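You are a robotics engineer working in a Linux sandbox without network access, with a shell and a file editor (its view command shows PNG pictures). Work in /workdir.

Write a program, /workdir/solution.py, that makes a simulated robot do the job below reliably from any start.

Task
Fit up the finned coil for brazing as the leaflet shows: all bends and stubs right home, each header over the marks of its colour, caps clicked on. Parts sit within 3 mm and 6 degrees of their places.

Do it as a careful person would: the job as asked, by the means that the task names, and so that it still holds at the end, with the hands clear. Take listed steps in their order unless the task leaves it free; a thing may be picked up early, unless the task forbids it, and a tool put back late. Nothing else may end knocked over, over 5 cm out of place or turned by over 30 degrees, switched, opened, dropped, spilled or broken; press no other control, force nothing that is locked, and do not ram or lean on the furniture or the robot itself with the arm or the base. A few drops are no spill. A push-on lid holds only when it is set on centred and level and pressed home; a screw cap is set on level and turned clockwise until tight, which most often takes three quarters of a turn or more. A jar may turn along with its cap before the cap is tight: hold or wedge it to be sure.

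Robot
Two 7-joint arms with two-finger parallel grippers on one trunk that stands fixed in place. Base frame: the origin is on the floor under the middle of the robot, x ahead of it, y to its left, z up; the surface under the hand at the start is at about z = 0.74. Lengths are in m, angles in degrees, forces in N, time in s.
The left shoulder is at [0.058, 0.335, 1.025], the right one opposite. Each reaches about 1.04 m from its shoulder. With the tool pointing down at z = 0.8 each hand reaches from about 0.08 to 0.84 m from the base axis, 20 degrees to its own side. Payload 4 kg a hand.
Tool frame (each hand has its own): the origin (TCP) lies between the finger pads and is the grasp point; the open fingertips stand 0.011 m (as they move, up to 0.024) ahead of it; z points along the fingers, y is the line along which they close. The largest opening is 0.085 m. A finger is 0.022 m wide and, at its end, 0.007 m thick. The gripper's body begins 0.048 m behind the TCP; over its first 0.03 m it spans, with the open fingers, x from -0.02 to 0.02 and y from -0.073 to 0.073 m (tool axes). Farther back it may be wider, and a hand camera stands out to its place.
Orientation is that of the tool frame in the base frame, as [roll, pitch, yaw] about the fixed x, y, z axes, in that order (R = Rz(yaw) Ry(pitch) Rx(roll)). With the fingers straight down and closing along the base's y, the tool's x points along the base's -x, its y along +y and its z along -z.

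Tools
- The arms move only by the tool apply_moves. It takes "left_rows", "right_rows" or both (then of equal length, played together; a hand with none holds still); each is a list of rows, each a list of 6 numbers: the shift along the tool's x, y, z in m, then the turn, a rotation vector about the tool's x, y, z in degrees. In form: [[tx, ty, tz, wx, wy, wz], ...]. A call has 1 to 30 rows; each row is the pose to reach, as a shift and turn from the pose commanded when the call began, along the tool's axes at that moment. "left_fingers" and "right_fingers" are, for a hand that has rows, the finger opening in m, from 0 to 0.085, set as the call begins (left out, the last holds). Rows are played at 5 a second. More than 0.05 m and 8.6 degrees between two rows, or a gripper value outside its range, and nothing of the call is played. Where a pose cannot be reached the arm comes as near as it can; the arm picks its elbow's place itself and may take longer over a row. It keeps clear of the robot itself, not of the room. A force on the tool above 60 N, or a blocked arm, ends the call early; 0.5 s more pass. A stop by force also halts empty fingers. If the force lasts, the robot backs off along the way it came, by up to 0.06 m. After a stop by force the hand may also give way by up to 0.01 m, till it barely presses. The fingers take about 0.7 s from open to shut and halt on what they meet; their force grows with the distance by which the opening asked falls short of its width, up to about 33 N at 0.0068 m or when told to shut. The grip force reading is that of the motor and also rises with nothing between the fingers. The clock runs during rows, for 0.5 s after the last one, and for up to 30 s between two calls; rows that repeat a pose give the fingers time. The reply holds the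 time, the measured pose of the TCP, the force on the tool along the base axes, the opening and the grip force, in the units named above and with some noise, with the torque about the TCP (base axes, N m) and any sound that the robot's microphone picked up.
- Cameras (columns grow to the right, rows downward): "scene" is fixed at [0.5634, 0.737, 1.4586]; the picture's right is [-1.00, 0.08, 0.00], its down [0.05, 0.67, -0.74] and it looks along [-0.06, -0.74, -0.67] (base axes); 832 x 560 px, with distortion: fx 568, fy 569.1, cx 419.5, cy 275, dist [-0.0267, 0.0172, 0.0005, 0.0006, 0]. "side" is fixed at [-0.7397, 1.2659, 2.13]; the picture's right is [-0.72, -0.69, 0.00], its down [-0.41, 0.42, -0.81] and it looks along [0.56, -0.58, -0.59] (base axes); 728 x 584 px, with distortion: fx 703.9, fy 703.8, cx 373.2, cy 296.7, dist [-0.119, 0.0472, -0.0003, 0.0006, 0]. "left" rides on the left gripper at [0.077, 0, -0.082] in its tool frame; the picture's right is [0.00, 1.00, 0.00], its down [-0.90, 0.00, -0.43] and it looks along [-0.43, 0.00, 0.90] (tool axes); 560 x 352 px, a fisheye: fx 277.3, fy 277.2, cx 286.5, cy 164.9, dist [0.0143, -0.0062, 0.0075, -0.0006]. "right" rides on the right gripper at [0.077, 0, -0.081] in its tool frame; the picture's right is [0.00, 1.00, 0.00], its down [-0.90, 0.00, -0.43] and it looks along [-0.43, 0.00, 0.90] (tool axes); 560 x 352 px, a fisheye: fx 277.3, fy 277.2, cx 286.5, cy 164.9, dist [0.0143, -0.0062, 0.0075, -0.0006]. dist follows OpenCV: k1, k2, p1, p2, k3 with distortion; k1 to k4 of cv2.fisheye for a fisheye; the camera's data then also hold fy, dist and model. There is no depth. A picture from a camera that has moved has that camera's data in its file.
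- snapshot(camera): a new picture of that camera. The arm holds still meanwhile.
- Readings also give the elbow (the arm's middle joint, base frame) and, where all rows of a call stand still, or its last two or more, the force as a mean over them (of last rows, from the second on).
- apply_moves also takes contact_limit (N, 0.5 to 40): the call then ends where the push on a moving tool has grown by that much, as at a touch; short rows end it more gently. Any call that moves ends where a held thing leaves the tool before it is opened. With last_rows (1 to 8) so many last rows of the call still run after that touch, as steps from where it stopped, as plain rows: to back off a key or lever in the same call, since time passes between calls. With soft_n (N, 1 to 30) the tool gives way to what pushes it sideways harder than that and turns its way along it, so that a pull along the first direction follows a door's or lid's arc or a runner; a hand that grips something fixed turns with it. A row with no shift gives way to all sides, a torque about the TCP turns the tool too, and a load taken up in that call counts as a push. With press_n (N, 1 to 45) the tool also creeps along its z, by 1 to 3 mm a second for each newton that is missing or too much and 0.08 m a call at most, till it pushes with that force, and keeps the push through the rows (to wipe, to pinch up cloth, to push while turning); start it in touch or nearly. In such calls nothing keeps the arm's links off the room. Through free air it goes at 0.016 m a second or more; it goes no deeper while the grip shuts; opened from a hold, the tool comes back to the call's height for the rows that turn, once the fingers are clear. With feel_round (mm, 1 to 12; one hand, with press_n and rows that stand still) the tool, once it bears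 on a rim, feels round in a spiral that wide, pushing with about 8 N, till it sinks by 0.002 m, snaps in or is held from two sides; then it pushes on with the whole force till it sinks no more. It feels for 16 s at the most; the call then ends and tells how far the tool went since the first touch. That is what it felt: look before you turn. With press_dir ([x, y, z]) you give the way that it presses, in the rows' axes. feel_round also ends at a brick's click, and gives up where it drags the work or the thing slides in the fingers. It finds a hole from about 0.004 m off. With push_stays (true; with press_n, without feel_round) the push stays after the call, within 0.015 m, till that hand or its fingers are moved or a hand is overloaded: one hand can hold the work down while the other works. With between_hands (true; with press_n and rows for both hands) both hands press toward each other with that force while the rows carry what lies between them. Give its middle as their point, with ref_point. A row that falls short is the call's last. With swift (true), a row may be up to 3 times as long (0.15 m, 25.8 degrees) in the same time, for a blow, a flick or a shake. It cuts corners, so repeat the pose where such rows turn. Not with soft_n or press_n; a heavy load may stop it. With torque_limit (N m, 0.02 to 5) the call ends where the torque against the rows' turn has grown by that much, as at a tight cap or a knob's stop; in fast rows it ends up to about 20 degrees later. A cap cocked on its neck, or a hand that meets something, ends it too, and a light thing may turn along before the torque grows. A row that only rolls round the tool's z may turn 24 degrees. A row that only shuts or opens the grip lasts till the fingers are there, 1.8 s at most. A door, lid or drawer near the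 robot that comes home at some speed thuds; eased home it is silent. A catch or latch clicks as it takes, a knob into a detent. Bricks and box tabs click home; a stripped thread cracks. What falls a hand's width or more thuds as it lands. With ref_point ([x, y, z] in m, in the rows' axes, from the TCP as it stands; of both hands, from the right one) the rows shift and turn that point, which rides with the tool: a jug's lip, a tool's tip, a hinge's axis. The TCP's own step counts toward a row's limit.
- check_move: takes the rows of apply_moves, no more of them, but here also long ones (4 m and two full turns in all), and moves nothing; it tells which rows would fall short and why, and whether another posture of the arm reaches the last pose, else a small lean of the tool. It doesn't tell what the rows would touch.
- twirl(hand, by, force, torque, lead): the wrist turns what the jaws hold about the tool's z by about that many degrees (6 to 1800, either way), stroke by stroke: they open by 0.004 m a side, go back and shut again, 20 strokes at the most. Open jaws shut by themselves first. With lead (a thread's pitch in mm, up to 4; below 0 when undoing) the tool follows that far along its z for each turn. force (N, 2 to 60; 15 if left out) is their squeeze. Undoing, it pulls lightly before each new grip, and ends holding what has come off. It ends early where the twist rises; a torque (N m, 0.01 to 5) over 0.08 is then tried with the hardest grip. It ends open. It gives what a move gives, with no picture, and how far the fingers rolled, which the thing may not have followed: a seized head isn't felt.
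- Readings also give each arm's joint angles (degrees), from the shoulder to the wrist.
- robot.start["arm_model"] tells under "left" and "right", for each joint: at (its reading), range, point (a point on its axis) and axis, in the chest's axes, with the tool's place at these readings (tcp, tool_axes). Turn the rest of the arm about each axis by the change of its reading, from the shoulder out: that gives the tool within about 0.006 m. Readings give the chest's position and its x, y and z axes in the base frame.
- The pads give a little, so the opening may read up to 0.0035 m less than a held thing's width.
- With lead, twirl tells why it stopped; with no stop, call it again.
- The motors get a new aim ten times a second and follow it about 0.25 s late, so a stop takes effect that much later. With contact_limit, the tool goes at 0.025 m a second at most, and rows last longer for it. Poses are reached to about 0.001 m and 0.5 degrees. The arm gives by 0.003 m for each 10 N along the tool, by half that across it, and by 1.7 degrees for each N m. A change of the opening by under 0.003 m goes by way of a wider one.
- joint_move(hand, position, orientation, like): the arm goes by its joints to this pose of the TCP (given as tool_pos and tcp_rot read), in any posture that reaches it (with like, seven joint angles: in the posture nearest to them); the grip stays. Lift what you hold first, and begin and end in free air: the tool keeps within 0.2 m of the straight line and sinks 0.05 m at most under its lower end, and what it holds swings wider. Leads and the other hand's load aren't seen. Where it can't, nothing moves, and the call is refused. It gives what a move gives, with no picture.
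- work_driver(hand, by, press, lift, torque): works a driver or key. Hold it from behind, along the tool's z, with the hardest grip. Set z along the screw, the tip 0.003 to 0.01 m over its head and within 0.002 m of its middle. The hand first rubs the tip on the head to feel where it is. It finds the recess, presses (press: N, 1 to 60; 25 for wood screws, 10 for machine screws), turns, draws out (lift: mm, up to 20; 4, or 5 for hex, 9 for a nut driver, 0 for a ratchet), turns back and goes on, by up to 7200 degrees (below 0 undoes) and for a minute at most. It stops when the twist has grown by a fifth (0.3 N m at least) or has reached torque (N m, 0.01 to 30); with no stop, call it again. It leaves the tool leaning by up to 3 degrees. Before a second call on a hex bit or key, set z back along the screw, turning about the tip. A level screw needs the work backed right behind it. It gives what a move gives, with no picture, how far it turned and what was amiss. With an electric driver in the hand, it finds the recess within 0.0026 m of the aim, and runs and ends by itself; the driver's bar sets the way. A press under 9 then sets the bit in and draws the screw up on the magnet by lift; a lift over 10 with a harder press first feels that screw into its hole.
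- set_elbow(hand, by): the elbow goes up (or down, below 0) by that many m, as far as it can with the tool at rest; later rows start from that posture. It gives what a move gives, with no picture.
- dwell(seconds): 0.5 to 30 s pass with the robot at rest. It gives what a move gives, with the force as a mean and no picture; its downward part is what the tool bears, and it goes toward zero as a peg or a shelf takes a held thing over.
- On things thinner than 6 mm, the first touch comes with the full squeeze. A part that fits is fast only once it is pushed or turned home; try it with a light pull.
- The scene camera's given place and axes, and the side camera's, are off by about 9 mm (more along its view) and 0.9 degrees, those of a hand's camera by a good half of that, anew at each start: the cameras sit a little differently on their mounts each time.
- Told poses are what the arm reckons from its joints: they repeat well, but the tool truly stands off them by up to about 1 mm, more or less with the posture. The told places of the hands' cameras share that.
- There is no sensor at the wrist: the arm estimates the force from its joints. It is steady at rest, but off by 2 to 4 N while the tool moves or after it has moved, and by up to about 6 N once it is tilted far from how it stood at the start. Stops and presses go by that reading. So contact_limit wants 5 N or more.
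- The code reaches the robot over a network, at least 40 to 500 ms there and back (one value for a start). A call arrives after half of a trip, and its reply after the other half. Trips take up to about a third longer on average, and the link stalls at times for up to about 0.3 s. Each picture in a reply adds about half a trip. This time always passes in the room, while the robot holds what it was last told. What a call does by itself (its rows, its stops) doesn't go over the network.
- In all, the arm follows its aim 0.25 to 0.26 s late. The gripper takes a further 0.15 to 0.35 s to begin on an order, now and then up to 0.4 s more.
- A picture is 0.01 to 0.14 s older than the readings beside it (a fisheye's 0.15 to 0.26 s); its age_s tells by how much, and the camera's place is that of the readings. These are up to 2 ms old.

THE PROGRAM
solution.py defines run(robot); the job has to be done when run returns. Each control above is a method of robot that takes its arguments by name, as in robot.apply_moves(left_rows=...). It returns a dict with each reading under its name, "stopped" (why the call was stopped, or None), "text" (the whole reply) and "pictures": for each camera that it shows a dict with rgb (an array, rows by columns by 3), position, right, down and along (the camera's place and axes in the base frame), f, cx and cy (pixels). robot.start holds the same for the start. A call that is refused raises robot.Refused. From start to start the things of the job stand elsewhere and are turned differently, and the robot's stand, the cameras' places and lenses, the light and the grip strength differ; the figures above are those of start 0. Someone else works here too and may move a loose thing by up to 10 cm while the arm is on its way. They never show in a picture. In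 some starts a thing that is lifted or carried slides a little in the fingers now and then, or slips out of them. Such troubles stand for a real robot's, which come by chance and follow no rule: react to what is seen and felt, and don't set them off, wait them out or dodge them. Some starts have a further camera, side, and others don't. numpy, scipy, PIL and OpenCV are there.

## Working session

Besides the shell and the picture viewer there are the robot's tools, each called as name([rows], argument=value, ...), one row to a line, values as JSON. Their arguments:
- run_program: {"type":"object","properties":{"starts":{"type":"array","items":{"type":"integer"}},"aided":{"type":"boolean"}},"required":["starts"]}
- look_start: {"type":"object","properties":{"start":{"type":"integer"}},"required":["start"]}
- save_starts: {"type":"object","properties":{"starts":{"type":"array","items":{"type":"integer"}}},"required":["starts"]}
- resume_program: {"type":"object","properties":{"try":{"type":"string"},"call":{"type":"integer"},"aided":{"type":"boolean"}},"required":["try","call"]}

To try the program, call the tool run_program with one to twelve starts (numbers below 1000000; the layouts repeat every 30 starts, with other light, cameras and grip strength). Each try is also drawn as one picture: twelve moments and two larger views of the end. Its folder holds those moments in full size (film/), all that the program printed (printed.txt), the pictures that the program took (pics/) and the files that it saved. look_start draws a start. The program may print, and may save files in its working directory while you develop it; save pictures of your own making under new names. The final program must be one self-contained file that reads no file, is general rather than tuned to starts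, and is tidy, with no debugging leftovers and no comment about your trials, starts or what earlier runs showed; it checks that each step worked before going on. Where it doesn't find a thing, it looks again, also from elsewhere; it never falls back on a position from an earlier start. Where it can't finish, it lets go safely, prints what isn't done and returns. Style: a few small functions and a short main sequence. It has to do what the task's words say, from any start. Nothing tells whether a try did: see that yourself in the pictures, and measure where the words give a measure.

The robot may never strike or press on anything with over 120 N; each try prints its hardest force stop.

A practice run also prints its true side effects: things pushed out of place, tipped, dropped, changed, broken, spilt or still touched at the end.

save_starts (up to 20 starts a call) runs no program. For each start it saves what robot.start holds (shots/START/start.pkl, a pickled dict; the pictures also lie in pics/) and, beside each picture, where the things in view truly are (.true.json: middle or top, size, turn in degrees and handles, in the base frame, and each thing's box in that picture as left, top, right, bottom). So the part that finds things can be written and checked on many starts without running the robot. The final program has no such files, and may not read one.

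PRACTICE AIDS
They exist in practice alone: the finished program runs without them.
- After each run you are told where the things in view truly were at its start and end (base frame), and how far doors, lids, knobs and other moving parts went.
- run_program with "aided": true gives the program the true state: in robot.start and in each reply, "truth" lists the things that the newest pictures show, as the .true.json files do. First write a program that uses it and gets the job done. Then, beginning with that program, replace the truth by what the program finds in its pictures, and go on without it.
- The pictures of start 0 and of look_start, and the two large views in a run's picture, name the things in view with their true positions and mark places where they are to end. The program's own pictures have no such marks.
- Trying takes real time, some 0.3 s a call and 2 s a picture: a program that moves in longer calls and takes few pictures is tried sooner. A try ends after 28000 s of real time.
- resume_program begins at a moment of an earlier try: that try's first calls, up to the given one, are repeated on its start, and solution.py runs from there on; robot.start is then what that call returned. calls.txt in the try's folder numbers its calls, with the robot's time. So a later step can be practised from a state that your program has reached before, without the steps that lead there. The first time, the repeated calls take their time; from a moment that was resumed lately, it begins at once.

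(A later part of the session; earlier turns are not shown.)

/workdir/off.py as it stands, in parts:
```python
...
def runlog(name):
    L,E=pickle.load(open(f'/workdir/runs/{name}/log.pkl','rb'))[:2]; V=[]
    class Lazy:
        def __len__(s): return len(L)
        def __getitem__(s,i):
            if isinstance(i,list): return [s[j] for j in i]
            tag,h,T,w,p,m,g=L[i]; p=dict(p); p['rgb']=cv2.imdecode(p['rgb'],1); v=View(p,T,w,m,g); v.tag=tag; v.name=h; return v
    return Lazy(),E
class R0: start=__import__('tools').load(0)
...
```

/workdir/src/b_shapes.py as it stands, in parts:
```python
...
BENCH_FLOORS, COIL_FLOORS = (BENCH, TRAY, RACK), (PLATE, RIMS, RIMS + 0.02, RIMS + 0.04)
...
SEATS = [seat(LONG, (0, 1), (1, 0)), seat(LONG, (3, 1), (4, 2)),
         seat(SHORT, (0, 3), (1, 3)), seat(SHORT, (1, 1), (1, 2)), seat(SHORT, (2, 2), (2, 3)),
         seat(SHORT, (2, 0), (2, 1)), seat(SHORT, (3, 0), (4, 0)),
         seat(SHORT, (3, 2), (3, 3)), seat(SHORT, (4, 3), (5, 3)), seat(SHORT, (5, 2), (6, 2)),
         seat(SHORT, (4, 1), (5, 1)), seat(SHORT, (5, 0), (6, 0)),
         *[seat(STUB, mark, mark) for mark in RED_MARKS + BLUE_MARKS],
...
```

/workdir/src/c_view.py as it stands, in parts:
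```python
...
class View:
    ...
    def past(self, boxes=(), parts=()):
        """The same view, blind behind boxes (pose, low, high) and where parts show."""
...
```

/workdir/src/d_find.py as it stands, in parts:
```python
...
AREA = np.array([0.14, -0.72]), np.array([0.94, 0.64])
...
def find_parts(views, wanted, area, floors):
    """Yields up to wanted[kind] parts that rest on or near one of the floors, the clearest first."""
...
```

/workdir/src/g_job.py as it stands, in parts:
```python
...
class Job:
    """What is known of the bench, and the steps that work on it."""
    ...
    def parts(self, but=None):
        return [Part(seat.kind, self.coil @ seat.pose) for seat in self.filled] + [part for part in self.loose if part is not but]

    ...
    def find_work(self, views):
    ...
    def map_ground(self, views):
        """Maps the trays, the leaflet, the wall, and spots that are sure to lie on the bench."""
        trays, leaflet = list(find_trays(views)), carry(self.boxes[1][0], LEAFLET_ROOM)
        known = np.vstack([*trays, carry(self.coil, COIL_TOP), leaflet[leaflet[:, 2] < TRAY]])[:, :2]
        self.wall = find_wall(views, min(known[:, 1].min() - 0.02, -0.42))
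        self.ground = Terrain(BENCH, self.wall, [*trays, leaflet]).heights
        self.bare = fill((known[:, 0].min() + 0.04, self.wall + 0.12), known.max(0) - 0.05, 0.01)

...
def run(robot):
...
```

run_program(starts=[2,7,12,17,29,5,6,11,13,15,16,18], aided=true)

```text
start 2: the program ran to its end; ended at 3809 s after 2118 calls; force stops 0; side effects: none; picture: runs/018_start2/film.png
truly, at the start (base frame, m): finned coil middle [0.51, -0.008, 0.792], turned -90.0 degrees; short bend middle [0.377, 0.388, 0.776], turned -96.0 degrees; short bend middle [0.366, 0.289, 0.776], turned -96.0 degrees; short bend middle [0.439, 0.381, 0.776], turned -96.0 degrees; short bend middle [0.428, 0.282, 0.776], turned -96.0 degrees; short bend middle [0.501, 0.375, 0.776], turned -96.0 degrees; short bend middle [0.49, 0.275, 0.776], turned -96.0 degrees; short bend middle [0.562, 0.368, 0.776], turned -96.0 degrees; short bend middle [0.551, 0.268, 0.776], turned -96.0 degrees; short bend middle [0.624, 0.361, 0.776], turned -96.0 degrees; short bend middle [0.613, 0.261, 0.776], turned -96.0 degrees; long bend middle [0.374, -0.29, 0.776], turned -90.0 degrees; long bend middle [0.432, -0.29, 0.776], turned -90.0 degrees; stub tube middle [0.688, -0.368, 0.771], turned -38.0 degrees; stub tube middle [0.658, -0.016, 0.771], turned 62.0 degrees; stub tube middle [0.323, -0.469, 0.771], turned 2.0 degrees
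truly, at the end (base frame, m): finned coil middle [0.51, -0.008, 0.792], turned -90.0 degrees; short bend middle [0.485, -0.083, 0.857], turned 90.0 degrees; short bend middle [0.434, -0.132, 0.857], turned 90.0 degrees; short bend middle [0.534, -0.133, 0.857], turned 90.0 degrees; short bend middle [0.585, -0.083, 0.857], turned -90.0 degrees; short bend middle [0.461, 0.042, 0.857], turned 0.0 degrees; short bend middle [0.56, -0.008, 0.857], turned 0.0 degrees; short bend middle [0.511, 0.092, 0.857], turned 0.0 degrees; short bend middle [0.586, 0.116, 0.857], turned -90.0 degrees; short bend middle [0.561, 0.042, 0.857], turned 0.0 degrees; short bend middle [0.435, -0.032, 0.857], turned 90.0 degrees; long bend middle [0.461, 0.117, 0.857], turned 45.0 degrees; long bend middle [0.51, -0.033, 0.857], turned 135.0 degrees; stub tube middle [0.584, -0.159, 0.861], turned 6.0 degrees; stub tube middle [0.536, 0.142, 0.861], turned -68.0 degrees; stub tube middle [0.437, 0.142, 0.861], turned 78.0 degrees
Looking again: the right arm was held up, or lost its load
Looking again: the right arm was held up, or lost its load
Looking again: dropped
Looking again: the right arm was held up, or lost its load
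Looking again: the right arm was held up, or lost its load
All parts are home.
views 273 real 4060 elbow -0.47

start 7: the program ran to its end; ended at 4134 s after 2455 calls; force stops 0; side effects: none; picture: runs/018_start7/film.png
truly, at the start (base frame, m): finned coil middle [0.539, 0.028, 0.792], turned -90.0 degrees; short bend middle [0.424, 0.42, 0.776], turned -90.0 degrees; short bend middle [0.424, 0.32, 0.776], turned -90.0 degrees; short bend middle [0.486, 0.42, 0.776], turned -90.0 degrees; short bend middle [0.486, 0.32, 0.776], turned -90.0 degrees; short bend middle [0.548, 0.42, 0.776], turned -90.0 degrees; short bend middle [0.548, 0.32, 0.776], turned -90.0 degrees; short bend middle [0.61, 0.42, 0.776], turned -90.0 degrees; short bend middle [0.61, 0.32, 0.776], turned -90.0 degrees; short bend middle [0.672, 0.42, 0.776], turned -90.0 degrees; short bend middle [0.672, 0.32, 0.776], turned -90.0 degrees; long bend middle [0.424, -0.24, 0.776], turned -90.0 degrees; long bend middle [0.482, -0.24, 0.776], turned -90.0 degrees; stub tube middle [0.375, -0.258, 0.771], turned -44.0 degrees; stub tube middle [0.592, -0.443, 0.771], turned -23.0 degrees; stub tube middle [0.736, -0.377, 0.748], turned -80.0 degrees
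truly, at the end (base frame, m): finned coil middle [0.539, 0.028, 0.792], turned -90.0 degrees; short bend middle [0.464, 0.003, 0.857], turned 90.0 degrees; short bend middle [0.539, 0.128, 0.857], turned -180.0 degrees; short bend middle [0.589, 0.028, 0.857], turned 0.0 degrees; short bend middle [0.564, -0.097, 0.857], turned 90.0 degrees; short bend middle [0.464, -0.097, 0.857], turned 90.0 degrees; short bend middle [0.589, 0.078, 0.857], turned 0.0 degrees; short bend middle [0.514, -0.047, 0.857], turned 90.0 degrees; short bend middle [0.489, 0.078, 0.857], turned 0.0 degrees; short bend middle [0.614, -0.047, 0.857], turned 90.0 degrees; short bend middle [0.614, 0.153, 0.857], turned 90.0 degrees; long bend middle [0.539, 0.003, 0.857], turned 135.0 degrees; long bend middle [0.489, 0.153, 0.857], turned 45.0 degrees; stub tube middle [0.464, 0.178, 0.861], turned 141.0 degrees; stub tube middle [0.514, -0.122, 0.861], turned 146.0 degrees; stub tube middle [0.614, -0.122, 0.861], turned 73.0 degrees
Looking again: the right arm was held up, or lost its load
Looking again: dropped
Looking again: the right arm was held up, or lost its load
Looking again: the right arm was held up, or lost its load
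Looking again: the right arm was held up, or lost its load
Looking again: the right arm was held up, or lost its load
Looking again: dropped
All parts are home.
views 320 real 4361 elbow -0.45

start 12: the program ran to its end; ended at 8352 s after 4894 calls; force stops 0; side effects: none; picture: runs/018_start12/film.png
truly, at the start (base frame, m): finned coil middle [0.45, 0.047, 0.792], turned -97.0 degrees; short bend middle [0.272, 0.394, 0.767], turned 95.0 degrees; short bend middle [0.324, 0.32, 0.776], turned -90.0 degrees; short bend middle [0.386, 0.42, 0.776], turned -90.0 degrees; short bend middle [0.386, 0.32, 0.776], turned -90.0 degrees; short bend middle [0.448, 0.42, 0.776], turned -90.0 degrees; short bend middle [0.448, 0.32, 0.776], turned -90.0 degrees; short bend middle [0.51, 0.42, 0.776], turned -90.0 degrees; short bend middle [0.51, 0.32, 0.776], turned -90.0 degrees; short bend middle [0.572, 0.42, 0.776], turned -90.0 degrees; short bend middle [0.572, 0.32, 0.776], turned -90.0 degrees; long bend middle [0.324, -0.24, 0.776], turned -90.0 degrees; long bend middle [0.382, -0.24, 0.776], turned -90.0 degrees; stub tube middle [0.467, -0.306, 0.78], turned 115.0 degrees; stub tube middle [0.295, -0.014, 0.771], turned -9.0 degrees; stub tube middle [0.523, -0.416, 0.748], turned 180.0 degrees
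truly, at the end (base frame, m): finned coil middle [0.45, 0.047, 0.792], turned -97.0 degrees; short bend middle [0.272, 0.394, 0.767], turned 95.0 degrees; short bend middle [0.324, 0.32, 0.776], turned -90.0 degrees; short bend middle [0.386, 0.42, 0.776], turned -90.0 degrees; short bend middle [0.386, 0.32, 0.776], turned -90.0 degrees; short bend middle [0.448, 0.42, 0.776], turned -90.0 degrees; short bend middle [0.448, 0.32, 0.776], turned -90.0 degrees; short bend middle [0.51, 0.42, 0.776], turned -90.0 degrees; short bend middle [0.51, 0.32, 0.776], turned -90.0 degrees; short bend middle [0.572, 0.42, 0.776], turned -90.0 degrees; short bend middle [0.572, 0.32, 0.776], turned -90.0 degrees; long bend middle [0.608, -0.488, 0.748], turned -39.0 degrees; long bend middle [0.415, 0.177, 0.857], turned -142.0 degrees; stub tube middle [0.459, -0.304, 0.78], turned 116.0 degrees; stub tube middle [0.295, -0.014, 0.771], turned -9.0 degrees; stub tube middle [0.491, -0.415, 0.748], turned -6.0 degrees
Looking again: the right arm was held up, or lost its load
Looking again: the fingers missed the long bend
Looking again: the long bend does not come to rest as it should
Looking again: the right arm was held up, or lost its load
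Looking again: the right arm was held up, or lost its load
Looking again: the right arm was held up, or lost its load
Looking again: dropped
Looking again: the right arm was held up, or lost its load
Looking again: the long bend does not come to rest as it should
Looking again: the right arm was held up, or lost its load
Looking again: the long bend does not come to rest as it should
Looking again: the long bend does not come to rest as it should
Looking again: the long bend does not come to rest as it should
Looking again: the long bend does not come to rest as it should
Not fitted: {'long bend': 1, 'short bend': 10, 'stub': 4, 'red header': 1, 'blue header': 1, 'red cap': 1, 'blue cap': 1}
views 671 real 7259 elbow -0.44

start 17: the program did not end by itself; ended at 167 s after 147 calls; force stops 0; side effects: none; picture: runs/018_start17/film.png
truly, at the start (base frame, m): finned coil middle [0.553, -0.004, 0.792], turned -92.0 degrees; short bend middle [0.351, 0.375, 0.776], turned -90.0 degrees; short bend middle [0.35, 0.275, 0.776], turned -90.0 degrees; short bend middle [0.413, 0.375, 0.776], turned -90.0 degrees; short bend middle [0.412, 0.275, 0.776], turned -90.0 degrees; short bend middle [0.475, 0.374, 0.776], turned -90.0 degrees; short bend middle [0.474, 0.274, 0.776], turned -90.0 degrees; short bend middle [0.537, 0.374, 0.776], turned -90.0 degrees; short bend middle [0.536, 0.274, 0.776], turned -90.0 degrees; short bend middle [0.599, 0.373, 0.776], turned -90.0 degrees; short bend middle [0.598, 0.273, 0.776], turned -90.0 degrees; long bend middle [0.38, -0.293, 0.776], turned -91.0 degrees; long bend middle [0.438, -0.294, 0.776], turned -91.0 degrees; stub tube middle [0.751, -0.158, 0.771], turned -178.0 degrees;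 stub tube middle [0.793, -0.26, 0.771], turned 176.0 degrees; stub tube middle [0.312, -0.221, 0.771], turned 56.0 degrees
truly, at the end (base frame, m): finned coil middle [0.553, -0.004, 0.792], turned -92.0 degrees; short bend middle [0.351, 0.375, 0.776], turned -90.0 degrees; short bend middle [0.35, 0.275, 0.776], turned -90.0 degrees; short bend middle [0.413, 0.375, 0.776], turned -90.0 degrees; short bend middle [0.412, 0.275, 0.776], turned -90.0 degrees; short bend middle [0.475, 0.374, 0.776], turned -90.0 degrees; short bend middle [0.474, 0.274, 0.776], turned -90.0 degrees; short bend middle [0.537, 0.374, 0.776], turned -90.0 degrees; short bend middle [0.536, 0.274, 0.776], turned -90.0 degrees; short bend middle [0.599, 0.373, 0.776], turned -90.0 degrees; short bend middle [0.598, 0.273, 0.776], turned -90.0 degrees; long bend middle [0.38, -0.293, 0.776], turned -91.0 degrees; long bend middle [0.438, -0.294, 0.776], turned -91.0 degrees; stub tube middle [0.751, -0.158, 0.771], turned -178.0 degrees; stub tube middle [0.793, -0.26, 0.771], turned 176.0 degrees; stub tube middle [0.312, -0.221, 0.771], turned 56.0 degrees

start 29: the program did not end by itself; ended at 183 s after 147 calls; force stops 0; side effects: none; picture: runs/018_start29/film.png
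truly, at the start (base frame, m): finned coil middle [0.654, 0.152, 0.792], turned -87.0 degrees; short bend middle [0.413, 0.506, 0.767], turned -89.0 degrees; short bend middle [0.474, 0.42, 0.776], turned -90.0 degrees; short bend middle [0.536, 0.52, 0.776], turned -90.0 degrees; short bend middle [0.536, 0.42, 0.776], turned -90.0 degrees; short bend middle [0.598, 0.52, 0.776], turned -90.0 degrees; short bend middle [0.598, 0.42, 0.776], turned -90.0 degrees; short bend middle [0.66, 0.52, 0.776], turned -90.0 degrees; short bend middle [0.66, 0.42, 0.776], turned -90.0 degrees; short bend middle [0.722, 0.52, 0.776], turned -90.0 degrees; short bend middle [0.722, 0.42, 0.776], turned -90.0 degrees; long bend middle [0.474, -0.14, 0.776], turned -90.0 degrees; long bend middle [0.532, -0.14, 0.776], turned -90.0 degrees; stub tube middle [0.565, -0.064, 0.771], turned 14.0 degrees; stub tube middle [0.524, -0.328, 0.771], turned -2.0 degrees; stub tube middle [0.704, -0.398, 0.771], turned -60.0 degrees
truly, at the end (base frame, m): finned coil middle [0.654, 0.152, 0.792], turned -87.0 degrees; short bend middle [0.413, 0.506, 0.767], turned -89.0 degrees; short bend middle [0.474, 0.42, 0.776], turned -90.0 degrees; short bend middle [0.536, 0.52, 0.776], turned -90.0 degrees; short bend middle [0.536, 0.42, 0.776], turned -90.0 degrees; short bend middle [0.598, 0.52, 0.776], turned -90.0 degrees; short bend middle [0.598, 0.42, 0.776], turned -90.0 degrees; short bend middle [0.66, 0.52, 0.776], turned -90.0 degrees; short bend middle [0.66, 0.42, 0.776], turned -90.0 degrees; short bend middle [0.722, 0.52, 0.776], turned -90.0 degrees; short bend middle [0.722, 0.42, 0.776], turned -90.0 degrees; long bend middle [0.474, -0.14, 0.776], turned -90.0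 degrees; long bend middle [0.532, -0.14, 0.776], turned -90.0 degrees; stub tube middle [0.565, -0.064, 0.771], turned 14.0 degrees; stub tube middle [0.524, -0.328, 0.771], turned -2.0 degrees; stub tube middle [0.704, -0.398, 0.771], turned -60.0 degrees

start 5: the program ran to its end; ended at 5556 s after 3258 calls; force stops 0; side effects: none; picture: runs/018_start5/film.png
truly, at the start (base frame, m): finned coil middle [0.511, 0.006, 0.792], turned -93.0 degrees; short bend middle [0.353, 0.375, 0.776], turned -91.0 degrees; short bend middle [0.351, 0.275, 0.776], turned -91.0 degrees; short bend middle [0.415, 0.375, 0.776], turned -91.0 degrees; short bend middle [0.413, 0.275, 0.776], turned -91.0 degrees; short bend middle [0.477, 0.374, 0.776], turned -91.0 degrees; short bend middle [0.475, 0.274, 0.776], turned -91.0 degrees; short bend middle [0.539, 0.373, 0.776], turned -91.0 degrees; short bend middle [0.537, 0.273, 0.776], turned -91.0 degrees; short bend middle [0.601, 0.372, 0.776], turned -91.0 degrees; short bend middle [0.599, 0.272, 0.776], turned -91.0 degrees; long bend middle [0.374, -0.29, 0.776], turned -90.0 degrees; long bend middle [0.432, -0.29, 0.776], turned -90.0 degrees; stub tube middle [0.657, -0.153, 0.771], turned -179.0 degrees; stub tube middle [0.694, -0.342, 0.771], turned 96.0 degrees; stub tube middle [0.752, -0.177, 0.771], turned 160.0 degrees
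truly, at the end (base frame, m): finned coil middle [0.511, 0.006, 0.792], turned -93.0 degrees; short bend middle [0.481, -0.003, 0.838], turned 177.0 degrees; short bend middle [0.463, 0.058, 0.857], turned 177.0 degrees; short bend middle [0.516, 0.106, 0.857], turned 177.0 degrees; short bend middle [0.435, -0.015, 0.857], turned 87.0 degrees; short bend middle [0.53, -0.12, 0.857], turned 88.0 degrees; short bend middle [0.561, 0.004, 0.857], turned -3.0 degrees; short bend middle [0.563, 0.053, 0.857], turned -3.0 degrees; short bend middle [0.582, -0.072, 0.857], turned 87.0 degrees; short bend middle [0.482, -0.068, 0.857], turned 87.0 degrees; short bend middle [0.592, 0.128, 0.857], turned 87.0 degrees; long bend middle [0.467, 0.133, 0.857], turned -138.0 degrees; long bend middle [0.51, -0.019, 0.857], turned -48.0 degrees; stub tube middle [0.657, -0.153, 0.771], turned -179.0 degrees; stub tube middle [0.694, -0.342, 0.771], turned 96.0 degrees; stub tube middle [0.752, -0.177, 0.771], turned 160.0 degrees
Looking again: the left arm was held up, or lost its load
Looking again: no grip leads the short bend to its place
Looking again: no grip leads the short bend to its place
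Looking again: no grip leads the short bend to its place
Looking again: no grip leads the short bend to its place
Looking again: no grip leads the short bend to its place
Looking again: no grip leads the short bend to its place
Looking again: no grip leads the short bend to its place
Looking again: no grip leads the short bend to its place
Looking again: no grip leads the short bend to its place
Looking again: no grip leads the short bend to its place
Looking again: no grip leads the short bend to its place
Looking again: no grip leads the short bend to its place
Looking again: no grip leads the short bend to its place
Not fitted: {'short bend': 1, 'stub': 4, 'red header': 1, 'blue header': 1, 'red cap': 1, 'blue cap': 1}
views 486 real 5488 elbow -0.42

start 6: the program ran to its end; ended at 6107 s after 3384 calls; force stops 0; side effects: none; picture: runs/018_start6/film.png
truly, at the start (base frame, m): finned coil middle [0.607, 0.088, 0.792], turned -94.0 degrees; short bend middle [0.387, 0.456, 0.772], turned 60.0 degrees; short bend middle [0.424, 0.37, 0.776], turned -90.0 degrees; short bend middle [0.486, 0.47, 0.776], turned -90.0 degrees; short bend middle [0.486, 0.37, 0.776], turned -90.0 degrees; short bend middle [0.548, 0.47, 0.776], turned -90.0 degrees; short bend middle [0.548, 0.37, 0.776], turned -90.0 degrees; short bend middle [0.61, 0.47, 0.776], turned -90.0 degrees; short bend middle [0.61, 0.37, 0.776], turned -90.0 degrees; short bend middle [0.672, 0.47, 0.776], turned -90.0 degrees; short bend middle [0.672, 0.37, 0.776], turned -90.0 degrees; long bend middle [0.424, -0.19, 0.776], turned -90.0 degrees; long bend middle [0.482, -0.19, 0.776], turned -90.0 degrees; stub tube middle [0.565, -0.33, 0.78], turned 116.0 degrees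; stub tube middle [0.374, 0.198, 0.771], turned 75.0 degrees; stub tube middle [0.616, -0.319, 0.78], turned 96.0 degrees
truly, at the end (base frame, m): finned coil middle [0.607, 0.088, 0.792], turned -94.0 degrees; short bend middle [0.523, -0.032, 0.857], turned 86.0 degrees; short bend middle [0.691, 0.207, 0.857], turned -94.0 degrees; short bend middle [0.561, 0.141, 0.857], turned 176.0 degrees; short bend middle [0.677, 0.007, 0.857], turned -94.0 degrees; short bend middle [0.531, 0.068, 0.857], turned 86.0 degrees; short bend middle [0.657, 0.084, 0.857], turned 176.0 degrees; short bend middle [0.623, -0.039, 0.857], turned 86.0 degrees; short bend middle [0.614, 0.187, 0.857], turned -4.0 degrees; short bend middle [0.577, 0.015, 0.857], turned -94.0 degrees; short bend middle [0.66, 0.134, 0.857], turned -4.0 degrees; long bend middle [0.605, 0.063, 0.857], turned -49.0 degrees; long bend middle [0.566, 0.216, 0.857], turned 41.0 degrees; stub tube middle [0.571, -0.06, 0.861], turned -134.0 degrees; stub tube middle [0.543, 0.243, 0.861], turned 137.0 degrees; stub tube middle [0.643, 0.236, 0.861], turned -151.0 degrees
Looking again: dropped
Looking again: the left arm was held up, or lost its load
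Looking again: dropped
Looking again: dropped
Looking again: no loose blue cap is in sight
Looking again: no loose blue cap is in sight
Looking again: no loose blue cap is in sight
Looking again: no loose blue cap is in sight
Looking again: no loose blue cap is in sight
Looking again: no loose blue cap is in sight
Looking again: no loose blue cap is in sight
Looking again: no loose blue cap is in sight
Looking again: no loose blue cap is in sight
Looking again: no loose blue cap is in sight
Not fitted: {'blue cap': 1}
views 473 real 5850 elbow -0.38

start 11: the program did not end by itself; ended at 2027 s after 1180 calls; force stops 0; side effects: none; picture: runs/018_start11/film.png
truly, at the start (base frame, m): finned coil middle [0.546, 0.107, 0.792], turned -89.0 degrees; short bend middle [0.374, 0.47, 0.776], turned -90.0 degrees; short bend middle [0.374, 0.37, 0.776], turned -90.0 degrees; short bend middle [0.436, 0.47, 0.776], turned -90.0 degrees; short bend middle [0.436, 0.37, 0.776], turned -90.0 degrees; short bend middle [0.498, 0.47, 0.776], turned -90.0 degrees; short bend middle [0.498, 0.37, 0.776], turned -90.0 degrees; short bend middle [0.56, 0.47, 0.776], turned -90.0 degrees; short bend middle [0.56, 0.37, 0.776], turned -90.0 degrees; short bend middle [0.622, 0.47, 0.776], turned -90.0 degrees; short bend middle [0.622, 0.37, 0.776], turned -90.0 degrees; long bend middle [0.365, -0.192, 0.776], turned -89.0 degrees; long bend middle [0.423, -0.191, 0.776], turned -89.0 degrees; stub tube middle [0.725, 0.163, 0.771], turned 91.0 degrees; stub tube middle [0.333, 0.029, 0.771], turned -61.0 degrees; stub tube middle [0.329, -0.366, 0.771], turned 175.0 degrees
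truly, at the end (base frame, m): finned coil middle [0.546, 0.107, 0.792], turned -89.0 degrees; short bend middle [0.415, 0.433, 0.767], turned -90.0 degrees; short bend middle [0.618, 0.233, 0.857], turned -89.0 degrees; short bend middle [0.529, 0.387, 0.769], turned -118.0 degrees; short bend middle [0.543, 0.207, 0.857], turned 1.0 degrees; short bend middle [0.471, 0.08, 0.857], turned -89.0 degrees; short bend middle [0.598, 0.384, 0.769], turned 85.0 degrees; short bend middle [0.596, 0.108, 0.857], turned 1.0 degrees; short bend middle [0.494, 0.155, 0.857], turned -178.0 degrees; short bend middle [0.594, 0.158, 0.857], turned -179.0 degrees; short bend middle [0.626, 0.371, 0.777], turned -90.0 degrees; long bend middle [0.546, 0.081, 0.857], turned 136.0 degrees; long bend middle [0.493, 0.231, 0.857], turned 46.0 degrees; stub tube middle [0.725, 0.163, 0.771], turned 91.0 degrees; stub tube middle [0.333, 0.029, 0.771], turned -61.0 degrees; stub tube middle [0.329, -0.366, 0.771], turned 175.0 degrees
Looking again: the left arm was held up, or lost its load
Looking again: the left arm was held up, or lost its load
Looking again: the left arm was held up, or lost its load
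Looking again: the left arm was held up, or lost its load

start 13: the program did not end by itself; ended at 1399 s after 926 calls; force stops 0; side effects: none; picture: runs/018_start13/film.png
truly, at the start (base frame, m): finned coil middle [0.477, -0.002, 0.792], turned -89.0 degrees; short bend middle [0.36, 0.363, 0.776], turned -90.0 degrees; short bend middle [0.36, 0.263, 0.776], turned -90.0 degrees; short bend middle [0.422, 0.363, 0.776], turned -90.0 degrees; short bend middle [0.422, 0.263, 0.776], turned -90.0 degrees; short bend middle [0.484, 0.363, 0.776], turned -90.0 degrees; short bend middle [0.484, 0.263, 0.776], turned -90.0 degrees; short bend middle [0.546, 0.364, 0.776], turned -90.0 degrees; short bend middle [0.546, 0.264, 0.776], turned -90.0 degrees; short bend middle [0.608, 0.364, 0.776], turned -90.0 degrees; short bend middle [0.608, 0.264, 0.776], turned -90.0 degrees; long bend middle [0.374, -0.29, 0.776], turned -90.0 degrees; long bend middle [0.432, -0.29, 0.776], turned -90.0 degrees; stub tube middle [0.685, -0.204, 0.771], turned -89.0 degrees; stub tube middle [0.665, -0.123, 0.771], turned -90.0 degrees; stub tube middle [0.646, -0.392, 0.78], turned -10.0 degrees
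truly, at the end (base frame, m): finned coil middle [0.478, -0.002, 0.792], turned -89.0 degrees; short bend middle [0.454, -0.078, 0.857], turned 91.0 degrees; short bend middle [0.528, -0.001, 0.857], turned -179.0 degrees; short bend middle [0.403, -0.029, 0.857], turned 91.0 degrees; short bend middle [0.475, 0.098, 0.857], turned -179.0 degrees; short bend middle [0.526, 0.049, 0.857], turned 2.0 degrees; short bend middle [0.55, 0.124, 0.857], turned 91.0 degrees; short bend middle [0.506, -0.127, 0.857], turned 91.0 degrees; short bend middle [0.427, 0.046, 0.857], turned 1.0 degrees; short bend middle [0.406, -0.129, 0.857], turned -89.0 degrees; short bend middle [0.554, -0.075, 0.857], turned 91.0 degrees; long bend middle [0.478, -0.027, 0.857], turned -44.0 degrees; long bend middle [0.425, 0.121, 0.857], turned -134.0 degrees; stub tube middle [0.499, 0.148, 0.861], turned -21.0 degrees; stub tube middle [0.627, -0.106, 0.748], turned -114.0 degrees; stub tube middle [0.399, 0.146, 0.861], turned 66.0 degrees
Looking again: the left arm was held up, or lost its load
Looking again: the right arm was held up, or lost its load

start 15: the program ran to its end; ended at 8221 s after 4338 calls; force stops 0; side effects: none; picture: runs/018_start15/film.png
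truly, at the start (base frame, m): finned coil middle [0.518, 0.095, 0.792], turned -90.0 degrees; short bend middle [0.375, 0.477, 0.776], turned -91.0 degrees; short bend middle [0.373, 0.377, 0.776], turned -91.0 degrees; short bend middle [0.437, 0.476, 0.776], turned -91.0 degrees; short bend middle [0.435, 0.376, 0.776], turned -91.0 degrees; short bend middle [0.499, 0.474, 0.776], turned -91.0 degrees; short bend middle [0.497, 0.374, 0.776], turned -91.0 degrees; short bend middle [0.561, 0.473, 0.776], turned -91.0 degrees; short bend middle [0.559, 0.373, 0.776], turned -91.0 degrees; short bend middle [0.623, 0.472, 0.776], turned -91.0 degrees; short bend middle [0.621, 0.372, 0.776], turned -91.0 degrees; long bend middle [0.374, -0.19, 0.776], turned -90.0 degrees; long bend middle [0.432, -0.19, 0.776], turned -90.0 degrees; stub tube middle [0.695, 0.172, 0.771], turned -14.0 degrees; stub tube middle [0.356, -0.062, 0.771], turned -37.0 degrees; stub tube middle [0.324, -0.329, 0.771], turned -65.0 degrees
truly, at the end (base frame, m): finned coil middle [0.518, 0.095, 0.792], turned -90.0 degrees; short bend middle [0.543, -0.03, 0.857], turned -90.0 degrees; short bend middle [0.593, 0.02, 0.857], turned 90.0 degrees; short bend middle [0.443, 0.07, 0.857], turned 90.0 degrees; short bend middle [0.518, 0.195, 0.857], turned -180.0 degrees; short bend middle [0.568, 0.095, 0.857], turned 0.0 degrees; short bend middle [0.593, 0.22, 0.857], turned -90.0 degrees; short bend middle [0.443, -0.03, 0.857], turned 90.0 degrees; short bend middle [0.568, 0.145, 0.857], turned 0.0 degrees; short bend middle [0.468, 0.145, 0.857], turned 0.0 degrees; short bend middle [0.493, 0.02, 0.857], turned -90.0 degrees; long bend middle [0.518, 0.07, 0.857], turned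 -45.0 degrees; long bend middle [0.468, 0.22, 0.857], turned 45.0 degrees; stub tube middle [0.543, 0.245, 0.861], turned 169.0 degrees; stub tube middle [0.443, 0.245, 0.861], turned 56.0 degrees; stub tube middle [0.493, -0.055, 0.861], turned -60.0 degrees
Looking again: dropped
Looking again: the left arm was held up, or lost its load
Looking again: the left arm was held up, or lost its load
Looking again: the left arm was held up, or lost its load
Looking again: dropped
Looking again: the left arm was held up, or lost its load
Looking again: the left arm was held up, or lost its load
Looking again: the short bend does not come to rest as it should
Looking again: the fingers missed the red cap
Looking again: a red cap is not where it was
Looking again: the red cap does not go in
Looking again: a red cap is not where it was
Looking again: a red cap is not where it was
Looking again: a red cap is not where it was
Not fitted: {'red cap': 1, 'blue cap': 1}
views 593 real 6910 elbow -0.41

start 16: the program ran to its end; ended at 4575 s after 2572 calls; force stops 0; side effects: none; picture: runs/018_start16/film.png
truly, at the start (base frame, m): finned coil middle [0.444, 0.052, 0.792], turned -87.0 degrees; short bend middle [0.316, 0.425, 0.776], turned -91.0 degrees; short bend middle [0.314, 0.325, 0.776], turned -91.0 degrees; short bend middle [0.378, 0.424, 0.776], turned -91.0 degrees; short bend middle [0.376, 0.324, 0.776], turned -91.0 degrees; short bend middle [0.44, 0.423, 0.776], turned -91.0 degrees; short bend middle [0.438, 0.323, 0.776], turned -91.0 degrees; short bend middle [0.502, 0.421, 0.776], turned -91.0 degrees; short bend middle [0.5, 0.321, 0.776], turned -91.0 degrees; short bend middle [0.564, 0.42, 0.776], turned -91.0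 degrees; short bend middle [0.562, 0.32, 0.776], turned -91.0 degrees; long bend middle [0.306, -0.261, 0.776], turned -86.0 degrees; long bend middle [0.364, -0.257, 0.776], turned -86.0 degrees; stub tube middle [0.597, -0.009, 0.771], turned -99.0 degrees; stub tube middle [0.606, -0.178, 0.771], turned -22.0 degrees; stub tube middle [0.556, -0.349, 0.78], turned -152.0 degrees
truly, at the end (base frame, m): finned coil middle [0.444, 0.052, 0.792], turned -87.0 degrees; short bend middle [0.522, -0.02, 0.857], turned -87.0 degrees; short bend middle [0.375, -0.077, 0.857], turned -87.0 degrees; short bend middle [0.422, -0.024, 0.857], turned -87.0 degrees; short bend middle [0.37, 0.023, 0.857], turned -87.0 degrees; short bend middle [0.494, 0.054, 0.857], turned 3.0 degrees; short bend middle [0.392, 0.099, 0.857], turned -177.0 degrees; short bend middle [0.475, -0.072, 0.857], turned 93.0 degrees; short bend middle [0.491, 0.104, 0.857], turned 3.0 degrees; short bend middle [0.513, 0.18, 0.857], turned 93.0 degrees; short bend middle [0.439, 0.152, 0.857], turned 3.0 degrees; long bend middle [0.388, 0.174, 0.857], turned 48.0 degrees; long bend middle [0.445, 0.027, 0.857], turned 138.0 degrees; stub tube middle [0.362, 0.198, 0.861], turned -143.0 degrees; stub tube middle [0.426, -0.099, 0.861], turned 172.0 degrees; stub tube middle [0.526, -0.094, 0.861], turned -131.0 degrees
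Looking again: dropped
Looking again: the right arm was held up, or lost its load
Looking again: a red cap is not where it was
Looking again: a red cap is not where it was
Looking again: the red cap does not go in
Looking again: the left arm was held up, or lost its load
Looking again: the right arm was held up, or lost its load
All parts are home.
views 343 real 4817 elbow -0.42

start 18: the program ran to its end; ended at 4712 s after 2927 calls; force stops 0; side effects: none; picture: runs/018_start18/film.png
truly, at the start (base frame, m): finned coil middle [0.479, -0.057, 0.792], turned -92.0 degrees; short bend middle [0.363, 0.319, 0.776], turned -92.0 degrees; short bend middle [0.361, 0.219, 0.776], turned -92.0 degrees; short bend middle [0.425, 0.318, 0.776], turned -92.0 degrees; short bend middle [0.423, 0.218, 0.776], turned -92.0 degrees; short bend middle [0.487, 0.316, 0.776], turned -92.0 degrees; short bend middle [0.485, 0.216, 0.776], turned -92.0 degrees; short bend middle [0.549, 0.314, 0.776], turned -92.0 degrees; short bend middle [0.547, 0.214, 0.776], turned -92.0 degrees; short bend middle [0.611, 0.313, 0.776], turned -92.0 degrees; short bend middle [0.609, 0.213, 0.776], turned -92.0 degrees; long bend middle [0.374, -0.34, 0.776], turned -90.0 degrees; long bend middle [0.432, -0.34, 0.776], turned -90.0 degrees; stub tube middle [0.316, -0.077, 0.771], turned -26.0 degrees; stub tube middle [0.368, -0.579, 0.771], turned 66.0 degrees; stub tube middle [0.649, -0.206, 0.771], turned -141.0 degrees
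truly, at the end (base frame, m): finned coil middle [0.479, -0.057, 0.792], turned -92.0 degrees; short bend middle [0.481, 0.043, 0.857], turned 178.0 degrees; short bend middle [0.464, 0.02, 0.858], turned -157.0 degrees; short bend middle [0.5, -0.182, 0.857], turned 88.0 degrees; short bend middle [0.452, -0.131, 0.857], turned -91.0 degrees; short bend middle [0.529, -0.058, 0.857], turned -1.0 degrees; short bend middle [0.43, -0.005, 0.857], turned -2.0 degrees; short bend middle [0.552, -0.133, 0.857], turned 88.0 degrees; short bend middle [0.53, -0.008, 0.857], turned -2.0 degrees; short bend middle [0.557, 0.066, 0.857], turned 88.0 degrees; short bend middle [0.403, -0.08, 0.857], turned -92.0 degrees; long bend middle [0.432, 0.07, 0.857], turned 43.0 degrees; long bend middle [0.478, -0.082, 0.857], turned 133.0 degrees; stub tube middle [0.316, -0.077, 0.771], turned -26.0 degrees; stub tube middle [0.368, -0.579, 0.771], turned 66.0 degrees; stub tube middle [0.649, -0.206, 0.771], turned -141.0 degrees
Looking again: the left arm was held up, or lost its load
Looking again: the left arm was held up, or lost its load
Looking again: no loose short bend is in sight
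Looking again: no loose short bend is in sight
Looking again: no loose short bend is in sight
Looking again: no loose short bend is in sight
Looking again: no loose short bend is in sight
Looking again: no loose short bend is in sight
Looking again: no loose short bend is in sight
Looking again: no loose short bend is in sight
Looking again: no loose short bend is in sight
Looking again: no loose short bend is in sight
Looking again: no loose short bend is in sight
Looking again: no loose short bend is in sight
Not fitted: {'short bend': 1, 'stub': 4, 'red header': 1, 'blue header': 1, 'red cap': 1, 'blue cap': 1}
views 429 real 4989 elbow -0.54
```

```bash
cd /workdir; for s in 17 29 11 13; do echo == $s; tail -5 runs/018_start$s/printed.txt | cut -c1-200; tail -3 runs/018_start$s/dev.txt | cut -c1-200; ls -la runs/018_start$s | head -12; tail -3 runs/018_start$s/calls.txt | cut -c1-200; done
```

```text
== 17
   find_work coil v* share 0.90 d [ 1.1  0.5 -0.  -0.   0.   1.2] 
total 1844
drwxr-xr-x  4 agent agent    4096 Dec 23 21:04 .
drwxr-xr-x 57 agent agent    4096 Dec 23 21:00 ..
-rw-r--r--  1 agent agent    3191 Jan  1  1970 calls.txt
-rw-r--r--  1 agent agent      67 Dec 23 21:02 dev.txt
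drwxr-xr-x  2 agent agent    4096 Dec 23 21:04 film
-rw-r--r--  1 agent agent 1797941 Jan  1  1970 film.png
drwxr-xr-x  2 agent agent    4096 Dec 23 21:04 pics
-rw-r--r--  1 agent agent       0 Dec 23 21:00 printed.txt
-rw-r--r--  1 agent agent   64428 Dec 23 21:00 solution.py
145 165.8 s joint_move
146 166.5 s apply_moves
147 166.6 s snapshot
== 29
   find_work coil v* share 0.91 d [-0.7 -3.  -0.   0.  -0.  -0.2] 
total 1588
drwxr-xr-x  4 agent agent    4096 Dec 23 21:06 .
drwxr-xr-x 57 agent agent    4096 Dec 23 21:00 ..
-rw-r--r--  1 agent agent    3195 Jan  1  1970 calls.txt
-rw-r--r--  1 agent agent      67 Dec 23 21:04 dev.txt
drwxr-xr-x  2 agent agent    4096 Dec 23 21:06 film
-rw-r--r--  1 agent agent 1535509 Jan  1  1970 film.png
drwxr-xr-x  2 agent agent    4096 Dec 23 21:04 pics
-rw-r--r--  1 agent agent       0 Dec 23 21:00 printed.txt
-rw-r--r--  1 agent agent   64428 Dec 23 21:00 solution.py
145 182.3 s joint_move
146 183.1 s apply_moves
147 183.2 s snapshot
== 11
Looking again: the left arm was held up, or lost its load
Looking again: the left arm was held up, or lost its load
Looking again: the left arm was held up, or lost its load
Looking again: the left arm was held up, or lost its load
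   is_home short bend v* share 0.84 d [-0.3  0.2  0.6  0.   0.2  0.1] gap 0.8
   is_home long bend v* share 0.85 d [-0.2 -0.1  0.4 -0.1  0.1  0.1] gap 0.5
   is_home long bend v* share 0.87 d [ 0.2  0.1  0.5 -0.2 -0.2  0.3] gap 0.6
total 1752
drwxr-xr-x  4 agent agent    4096 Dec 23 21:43 .
drwxr-xr-x 57 agent agent    4096 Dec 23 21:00 ..
-rw-r--r--  1 agent agent   27865 Jan  1  1970 calls.txt
-rw-r--r--  1 agent agent    9612 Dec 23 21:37 dev.txt
drwxr-xr-x  2 agent agent    4096 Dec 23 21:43 film
-rw-r--r--  1 agent agent 1656794 Jan  1  1970 film.png
drwxr-xr-x  2 agent agent   12288 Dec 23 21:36 pics
-rw-r--r--  1 agent agent     232 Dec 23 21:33 printed.txt
-rw-r--r--  1 agent agent   64428 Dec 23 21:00 solution.py
1178 2025.1 s joint_move
1179 2026.2 s apply_moves
1180 2026.6 s snapshot
== 13
Looking again: the left arm was held up, or lost its load
Looking again: the right arm was held up, or lost its load
   is_home short bend v* share 0.83 d [-0.4  0.2 -0.   0.1  0.2 -0.1] gap 0.4
   is_home long bend v* share 0.77 d [-0.3  0.2  0.1 -0.1  0.3  0.2] gap 0.4
   is_home long bend v* share 0.85 d [-0.1  0.   0.5  0.4  0.5  0.1] gap 0.7
total 1832
drwxr-xr-x  4 agent agent    4096 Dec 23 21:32 .
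drwxr-xr-x 57 agent agent    4096 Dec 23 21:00 ..
-rw-r--r--  1 agent agent   21580 Jan  1  1970 calls.txt
-rw-r--r--  1 agent agent   11600 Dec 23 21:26 dev.txt
drwxr-xr-x  2 agent agent    4096 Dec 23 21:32 film
-rw-r--r--  1 agent agent 1741273 Jan  1  1970 film.png
drwxr-xr-x  2 agent agent   12288 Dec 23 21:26 pics
-rw-r--r--  1 agent agent     117 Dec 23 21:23 printed.txt
-rw-r--r--  1 agent agent   64428 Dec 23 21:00 solution.py
924 1398.0 s joint_move
925 1399.0 s apply_moves
926 1399.2 s snapshot
```

```bash
cd /workdir; cat > c25.py <<'EOF'
from off import *
import resource,cProfile,pstats
def mem(t): print(t,resource.getrusage(resource.RUSAGE_SELF).ru_maxrss//1024,'MB',f'{time.process_time():.0f}s',flush=True)
V,E=runlog('018_start2'); e=[e for e in E if e[0]=='survey'][0]; mem('log')
views=V[e[1]]; mem('views'); J=Job(R0); J.coil=e[2]
def go():
    global views
    J.find_work(views); mem('work'); views=[v.past(J.boxes) for v in views]
    wanted=collections.Counter(s.kind for s in SEATS); J.loose=list(find_parts(views,wanted,AREA,BENCH_FLOORS)); mem(f'parts {len(J.loose)}')
    J.map_ground([v.past(parts=J.parts()) for v in views]); mem('ground')
cProfile.run('go()','tmp/prof'); pstats.Stats('tmp/prof').sort_stats('tottime').print_stats(12)
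EOF
python c25.py | cut -c1-150
```

```text
log 210 MB 1s
views 398 MB 2s
work 437 MB 6s
parts 20 589 MB 34s
ground 589 MB 37s
Wed Dec 23 23:45:09 2026    tmp/prof

         6464179 function calls (6464123 primitive calls) in 28.775 seconds

   Ordered by: internal time
   List reduced from 350 to 12 due to restriction <12>

   ncalls  tottime  percall  cumtime  percall filename:lineno(function)
   174541    6.732    0.000    6.732    0.000 {method 'reduce' of 'numpy.ufunc' objects}
      107    2.654    0.025   13.287    0.124 <string>:392(evidence)
    10778    2.031    0.000   12.350    0.001 <string>:383(sees)
    21167    1.941    0.000    7.111    0.000 <string>:98(behind_box)
    10593    1.735    0.000    1.735    0.000 {method 'take' of 'numpy.ndarray' objects}
    15396    1.633    0.000    2.893    0.000 <string>:352(pixels)
     4568    1.462    0.000   10.188    0.002 <string>:437(outline)
    13704    1.228    0.000    1.952    0.000 <string>:84(first_met)
    10591    1.182    0.000    2.918    0.000 <string>:426(<lambda>)
    54178    0.509    0.000    0.811    0.000 <string>:42(twist)
```

```bash
cd /workdir
grep -v "is_home\|find_work\|/grip\|insert coil" runs/018_start12/dev.txt | cut -c1-175 | sed -n 1,60p
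```

```text
SURVEY v0-22 filled 0 loose 20 real 322 [('blue header', [0.631, -0.17, 0.759], 99), ('stub', [0.329, -0.386, 0.748], 90), ('stub', [0.523, -0.447, 0.745], 84)]
seat 0 long bend right cost 11.9 direct True from [ 0.382  -0.2403  0.7498] lean 0 tool lean 30/30 home z 0.8816 real 323
   pick long bend v23 share 0.83 d [ 0.5 -0.5 -0.   0.1  0.1  0.1] gap 0.8
   lower fill/insert 0.9 off [-1.1 -0.6]
      263.3 insert [0.4113 0.1748 0.8822] F [-2.9, -2.5, 0.9] w 0.0154 in row 8 (right hand): the force on the tool changed by as much as  
seat 1 long bend right cost 8.0 direct True from [ 0.3246 -0.2396  0.75  ] lean 0 tool lean 0/0 home z 0.8825 real 494
   pick long bend v25 share 0.92 d [ 0.5 -0.4 -0.   0.   0.1  0.3] gap 0.8
DROP long bend at [ 0.42  -0.117  0.927]
TROUBLE the right arm was held up, or lost its load [ 0.4199 -0.1168] after v 25
SURVEY v26-54 filled 1 loose 19 real 774 [('blue header', [0.632, -0.17, 0.759], 99), ('long bend', [0.446, -0.274, 0.758], 73), ('stub', [0.524, -0.384, 0.747], 90), ('stub',
   inspect long bend v55-59 lean 73 73 gap 0.9
seat 1 long bend right cost 40.6 direct False from [ 0.4466 -0.2737  0.7582] lean 73 tool lean 25/48 home z 0.7701 real 825
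   pick long bend v60 share 0.88 d [-0.3  0.3 -0.1  0.   0.   0. ] gap 0.4
   lower fill/set_down 0.3 off [-0.2  0.2]
   inspect long bend v61-65 lean 0 90 gap 35.7
seat 1 long bend right cost 45.0 direct False from [ 0.6214 -0.4535  0.7472] lean 90 tool lean 0/0 home z 0.7678 real 911
   pick long bend v66 share 0.78 d [-0.6 -0.2 -0.1  0.   0.   0.1] gap 0.7
TROUBLE the fingers missed the long bend [ 0.62129449 -0.49948839] after v 66
SURVEY v67-95 filled 1 loose 19 real 1172 [('blue header', [0.632, -0.17, 0.759], 99), ('long bend', [0.555, -0.512, 0.747], 90), ('stub', [0.329, -0.386, 0.748], 90), ('stub'
   inspect long bend v96-99 lean 90 90 gap 0.4
seat 1 long bend right cost 14.9 direct False from [ 0.5549 -0.5119  0.7469] lean 90 tool lean 20/20 home z 0.7695 real 1221
   pick long bend v100 share 0.83 d [ 0.7 -0.7 -0.   0.1  0.   0.3] gap 1.2
   lower fill/set_down -2.7 off [ 0.  -0.2]
   inspect long bend v101-105 lean 90 90 gap 2.5
seat 1 long bend right cost 61.6 direct False from [ 0.4736 -0.4775  0.7471] lean 90 tool lean 0/0 home z 0.7678 real 1278
   pick long bend v106 share 0.82 d [ 0.2 -0.5 -0.  -0.1 -0.1  0. ] gap 0.6
   lower fill/set_down -2.5 off [-0.7 -0.4]
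   inspect long bend v107-111 lean 90 90 gap 5.4
seat 1 long bend right cost 48.3 direct False from [ 0.4592 -0.4511  0.7473] lean 90 tool lean 0/0 home z 0.7678 real 1339
   pick long bend v112 share 0.84 d [-0.6  0.4 -0.  -0.   0.   0.3] gap 0.7
   lower fill/set_down -1.9 off [ 0.5 -0. ]
   inspect long bend v113-117 lean 90 90 gap 6.3
seat 1 long bend right cost 32.2 direct False from [ 0.6286 -0.5096  0.7472] lean 90 tool lean 42/48 home z 0.7701 real 1413
   pick long bend v118 share 0.82 d [ 0.7  0.4 -0.2  0.1  0.2 -0.2] gap 1.0
   lower fill/set_down 0.4 off [ 0.1 -0.1]
   inspect long bend v119-123 lean 0 90 gap 45.9
seat 1 long bend right cost 45.0 direct False from [ 0.6299 -0.4579  0.7472] lean 90 tool lean 0/0 home z 0.7678 real 1476
   pick long bend v124 share 0.81 d [-0.4 -0.2  0.   0.  -0.1 -0.1] gap 0.5
   lower fill/set_down -2.0 off [ 0.3 -0.5]
   inspect long bend v125-129 lean 90 90 gap 6.5
seat 1 long bend right cost 28.6 direct False from [ 0.6282 -0.51    0.7471] lean 90 tool lean 42/48 home z 0.7701 real 1564
   pick long bend v130 share 0.87 d [-0.3  0.4 -0.1 -0.1 -0.   0.1] gap 0.6
   lower fill/set_down 0.9 off [-0.5  0. ]
TROUBLE the long bend does not come to rest as it should None after v 130
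SURVEY v131-154 filled 1 loose 19 real 2051 [('blue header', [0.631, -0.17, 0.759], 99), ('long bend', [0.446, -0.475, 0.748], 90), ('stub', [0.329, -0.387, 0.748], 90), ('stu
   inspect long bend v155-159 lean 90 90 gap 1.3
seat 1 long bend right cost 53.5 direct False from [ 0.4452 -0.476   0.7471] lean 90 tool lean 0/0 home z 0.7678 real 2100
   pick long bend v160 share 0.89 d [ 0.3 -0.   0.   0.   0.1  0. ] gap 0.4
   lower fill/set_down -2.0 off [ 0.8 -0.3]
   inspect long bend v161-165 lean 90 90 gap 6.9
seat 1 long bend right cost 32.6 direct False from [ 0.6281 -0.5096  0.7472] lean 90 tool lean 42/48 home z 0.7701 real 2176
   pick long bend v166 share 0.91 d [ 0.5  0.1 -0.2  0.1 -0.  -0.1] gap 0.6
DROP long bend at [ 0.621 -0.469  0.802]
TROUBLE the right arm was held up, or lost its load [ 0.6211 -0.4689] after v 166
SURVEY v167-195 filled 1 loose 19 real 2765 [('blue header', [0.632, -0.17, 0.759], 99), ('long bend', [0.61, -0.529, 0.747], 90), ('stub', [0.329, -0.386, 0.748], 90), ('stub
   inspect long bend v196-200 lean 90 90 gap 0.5
seat 1 long bend right cost 12.9 direct False from [ 0.6096 -0.5296  0.7472] lean 90 tool lean 20/20 home z 0.7695 real 2823
   pick long bend v201 share 0.85 d [ 0.3  0.1 -0.1 -0.2  0.2  0.1] gap 0.4
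DROP long bend at [ 0.541 -0.503  0.809]
TROUBLE the right arm was held up, or lost its load [ 0.5405 -0.503 ] after v 201
```

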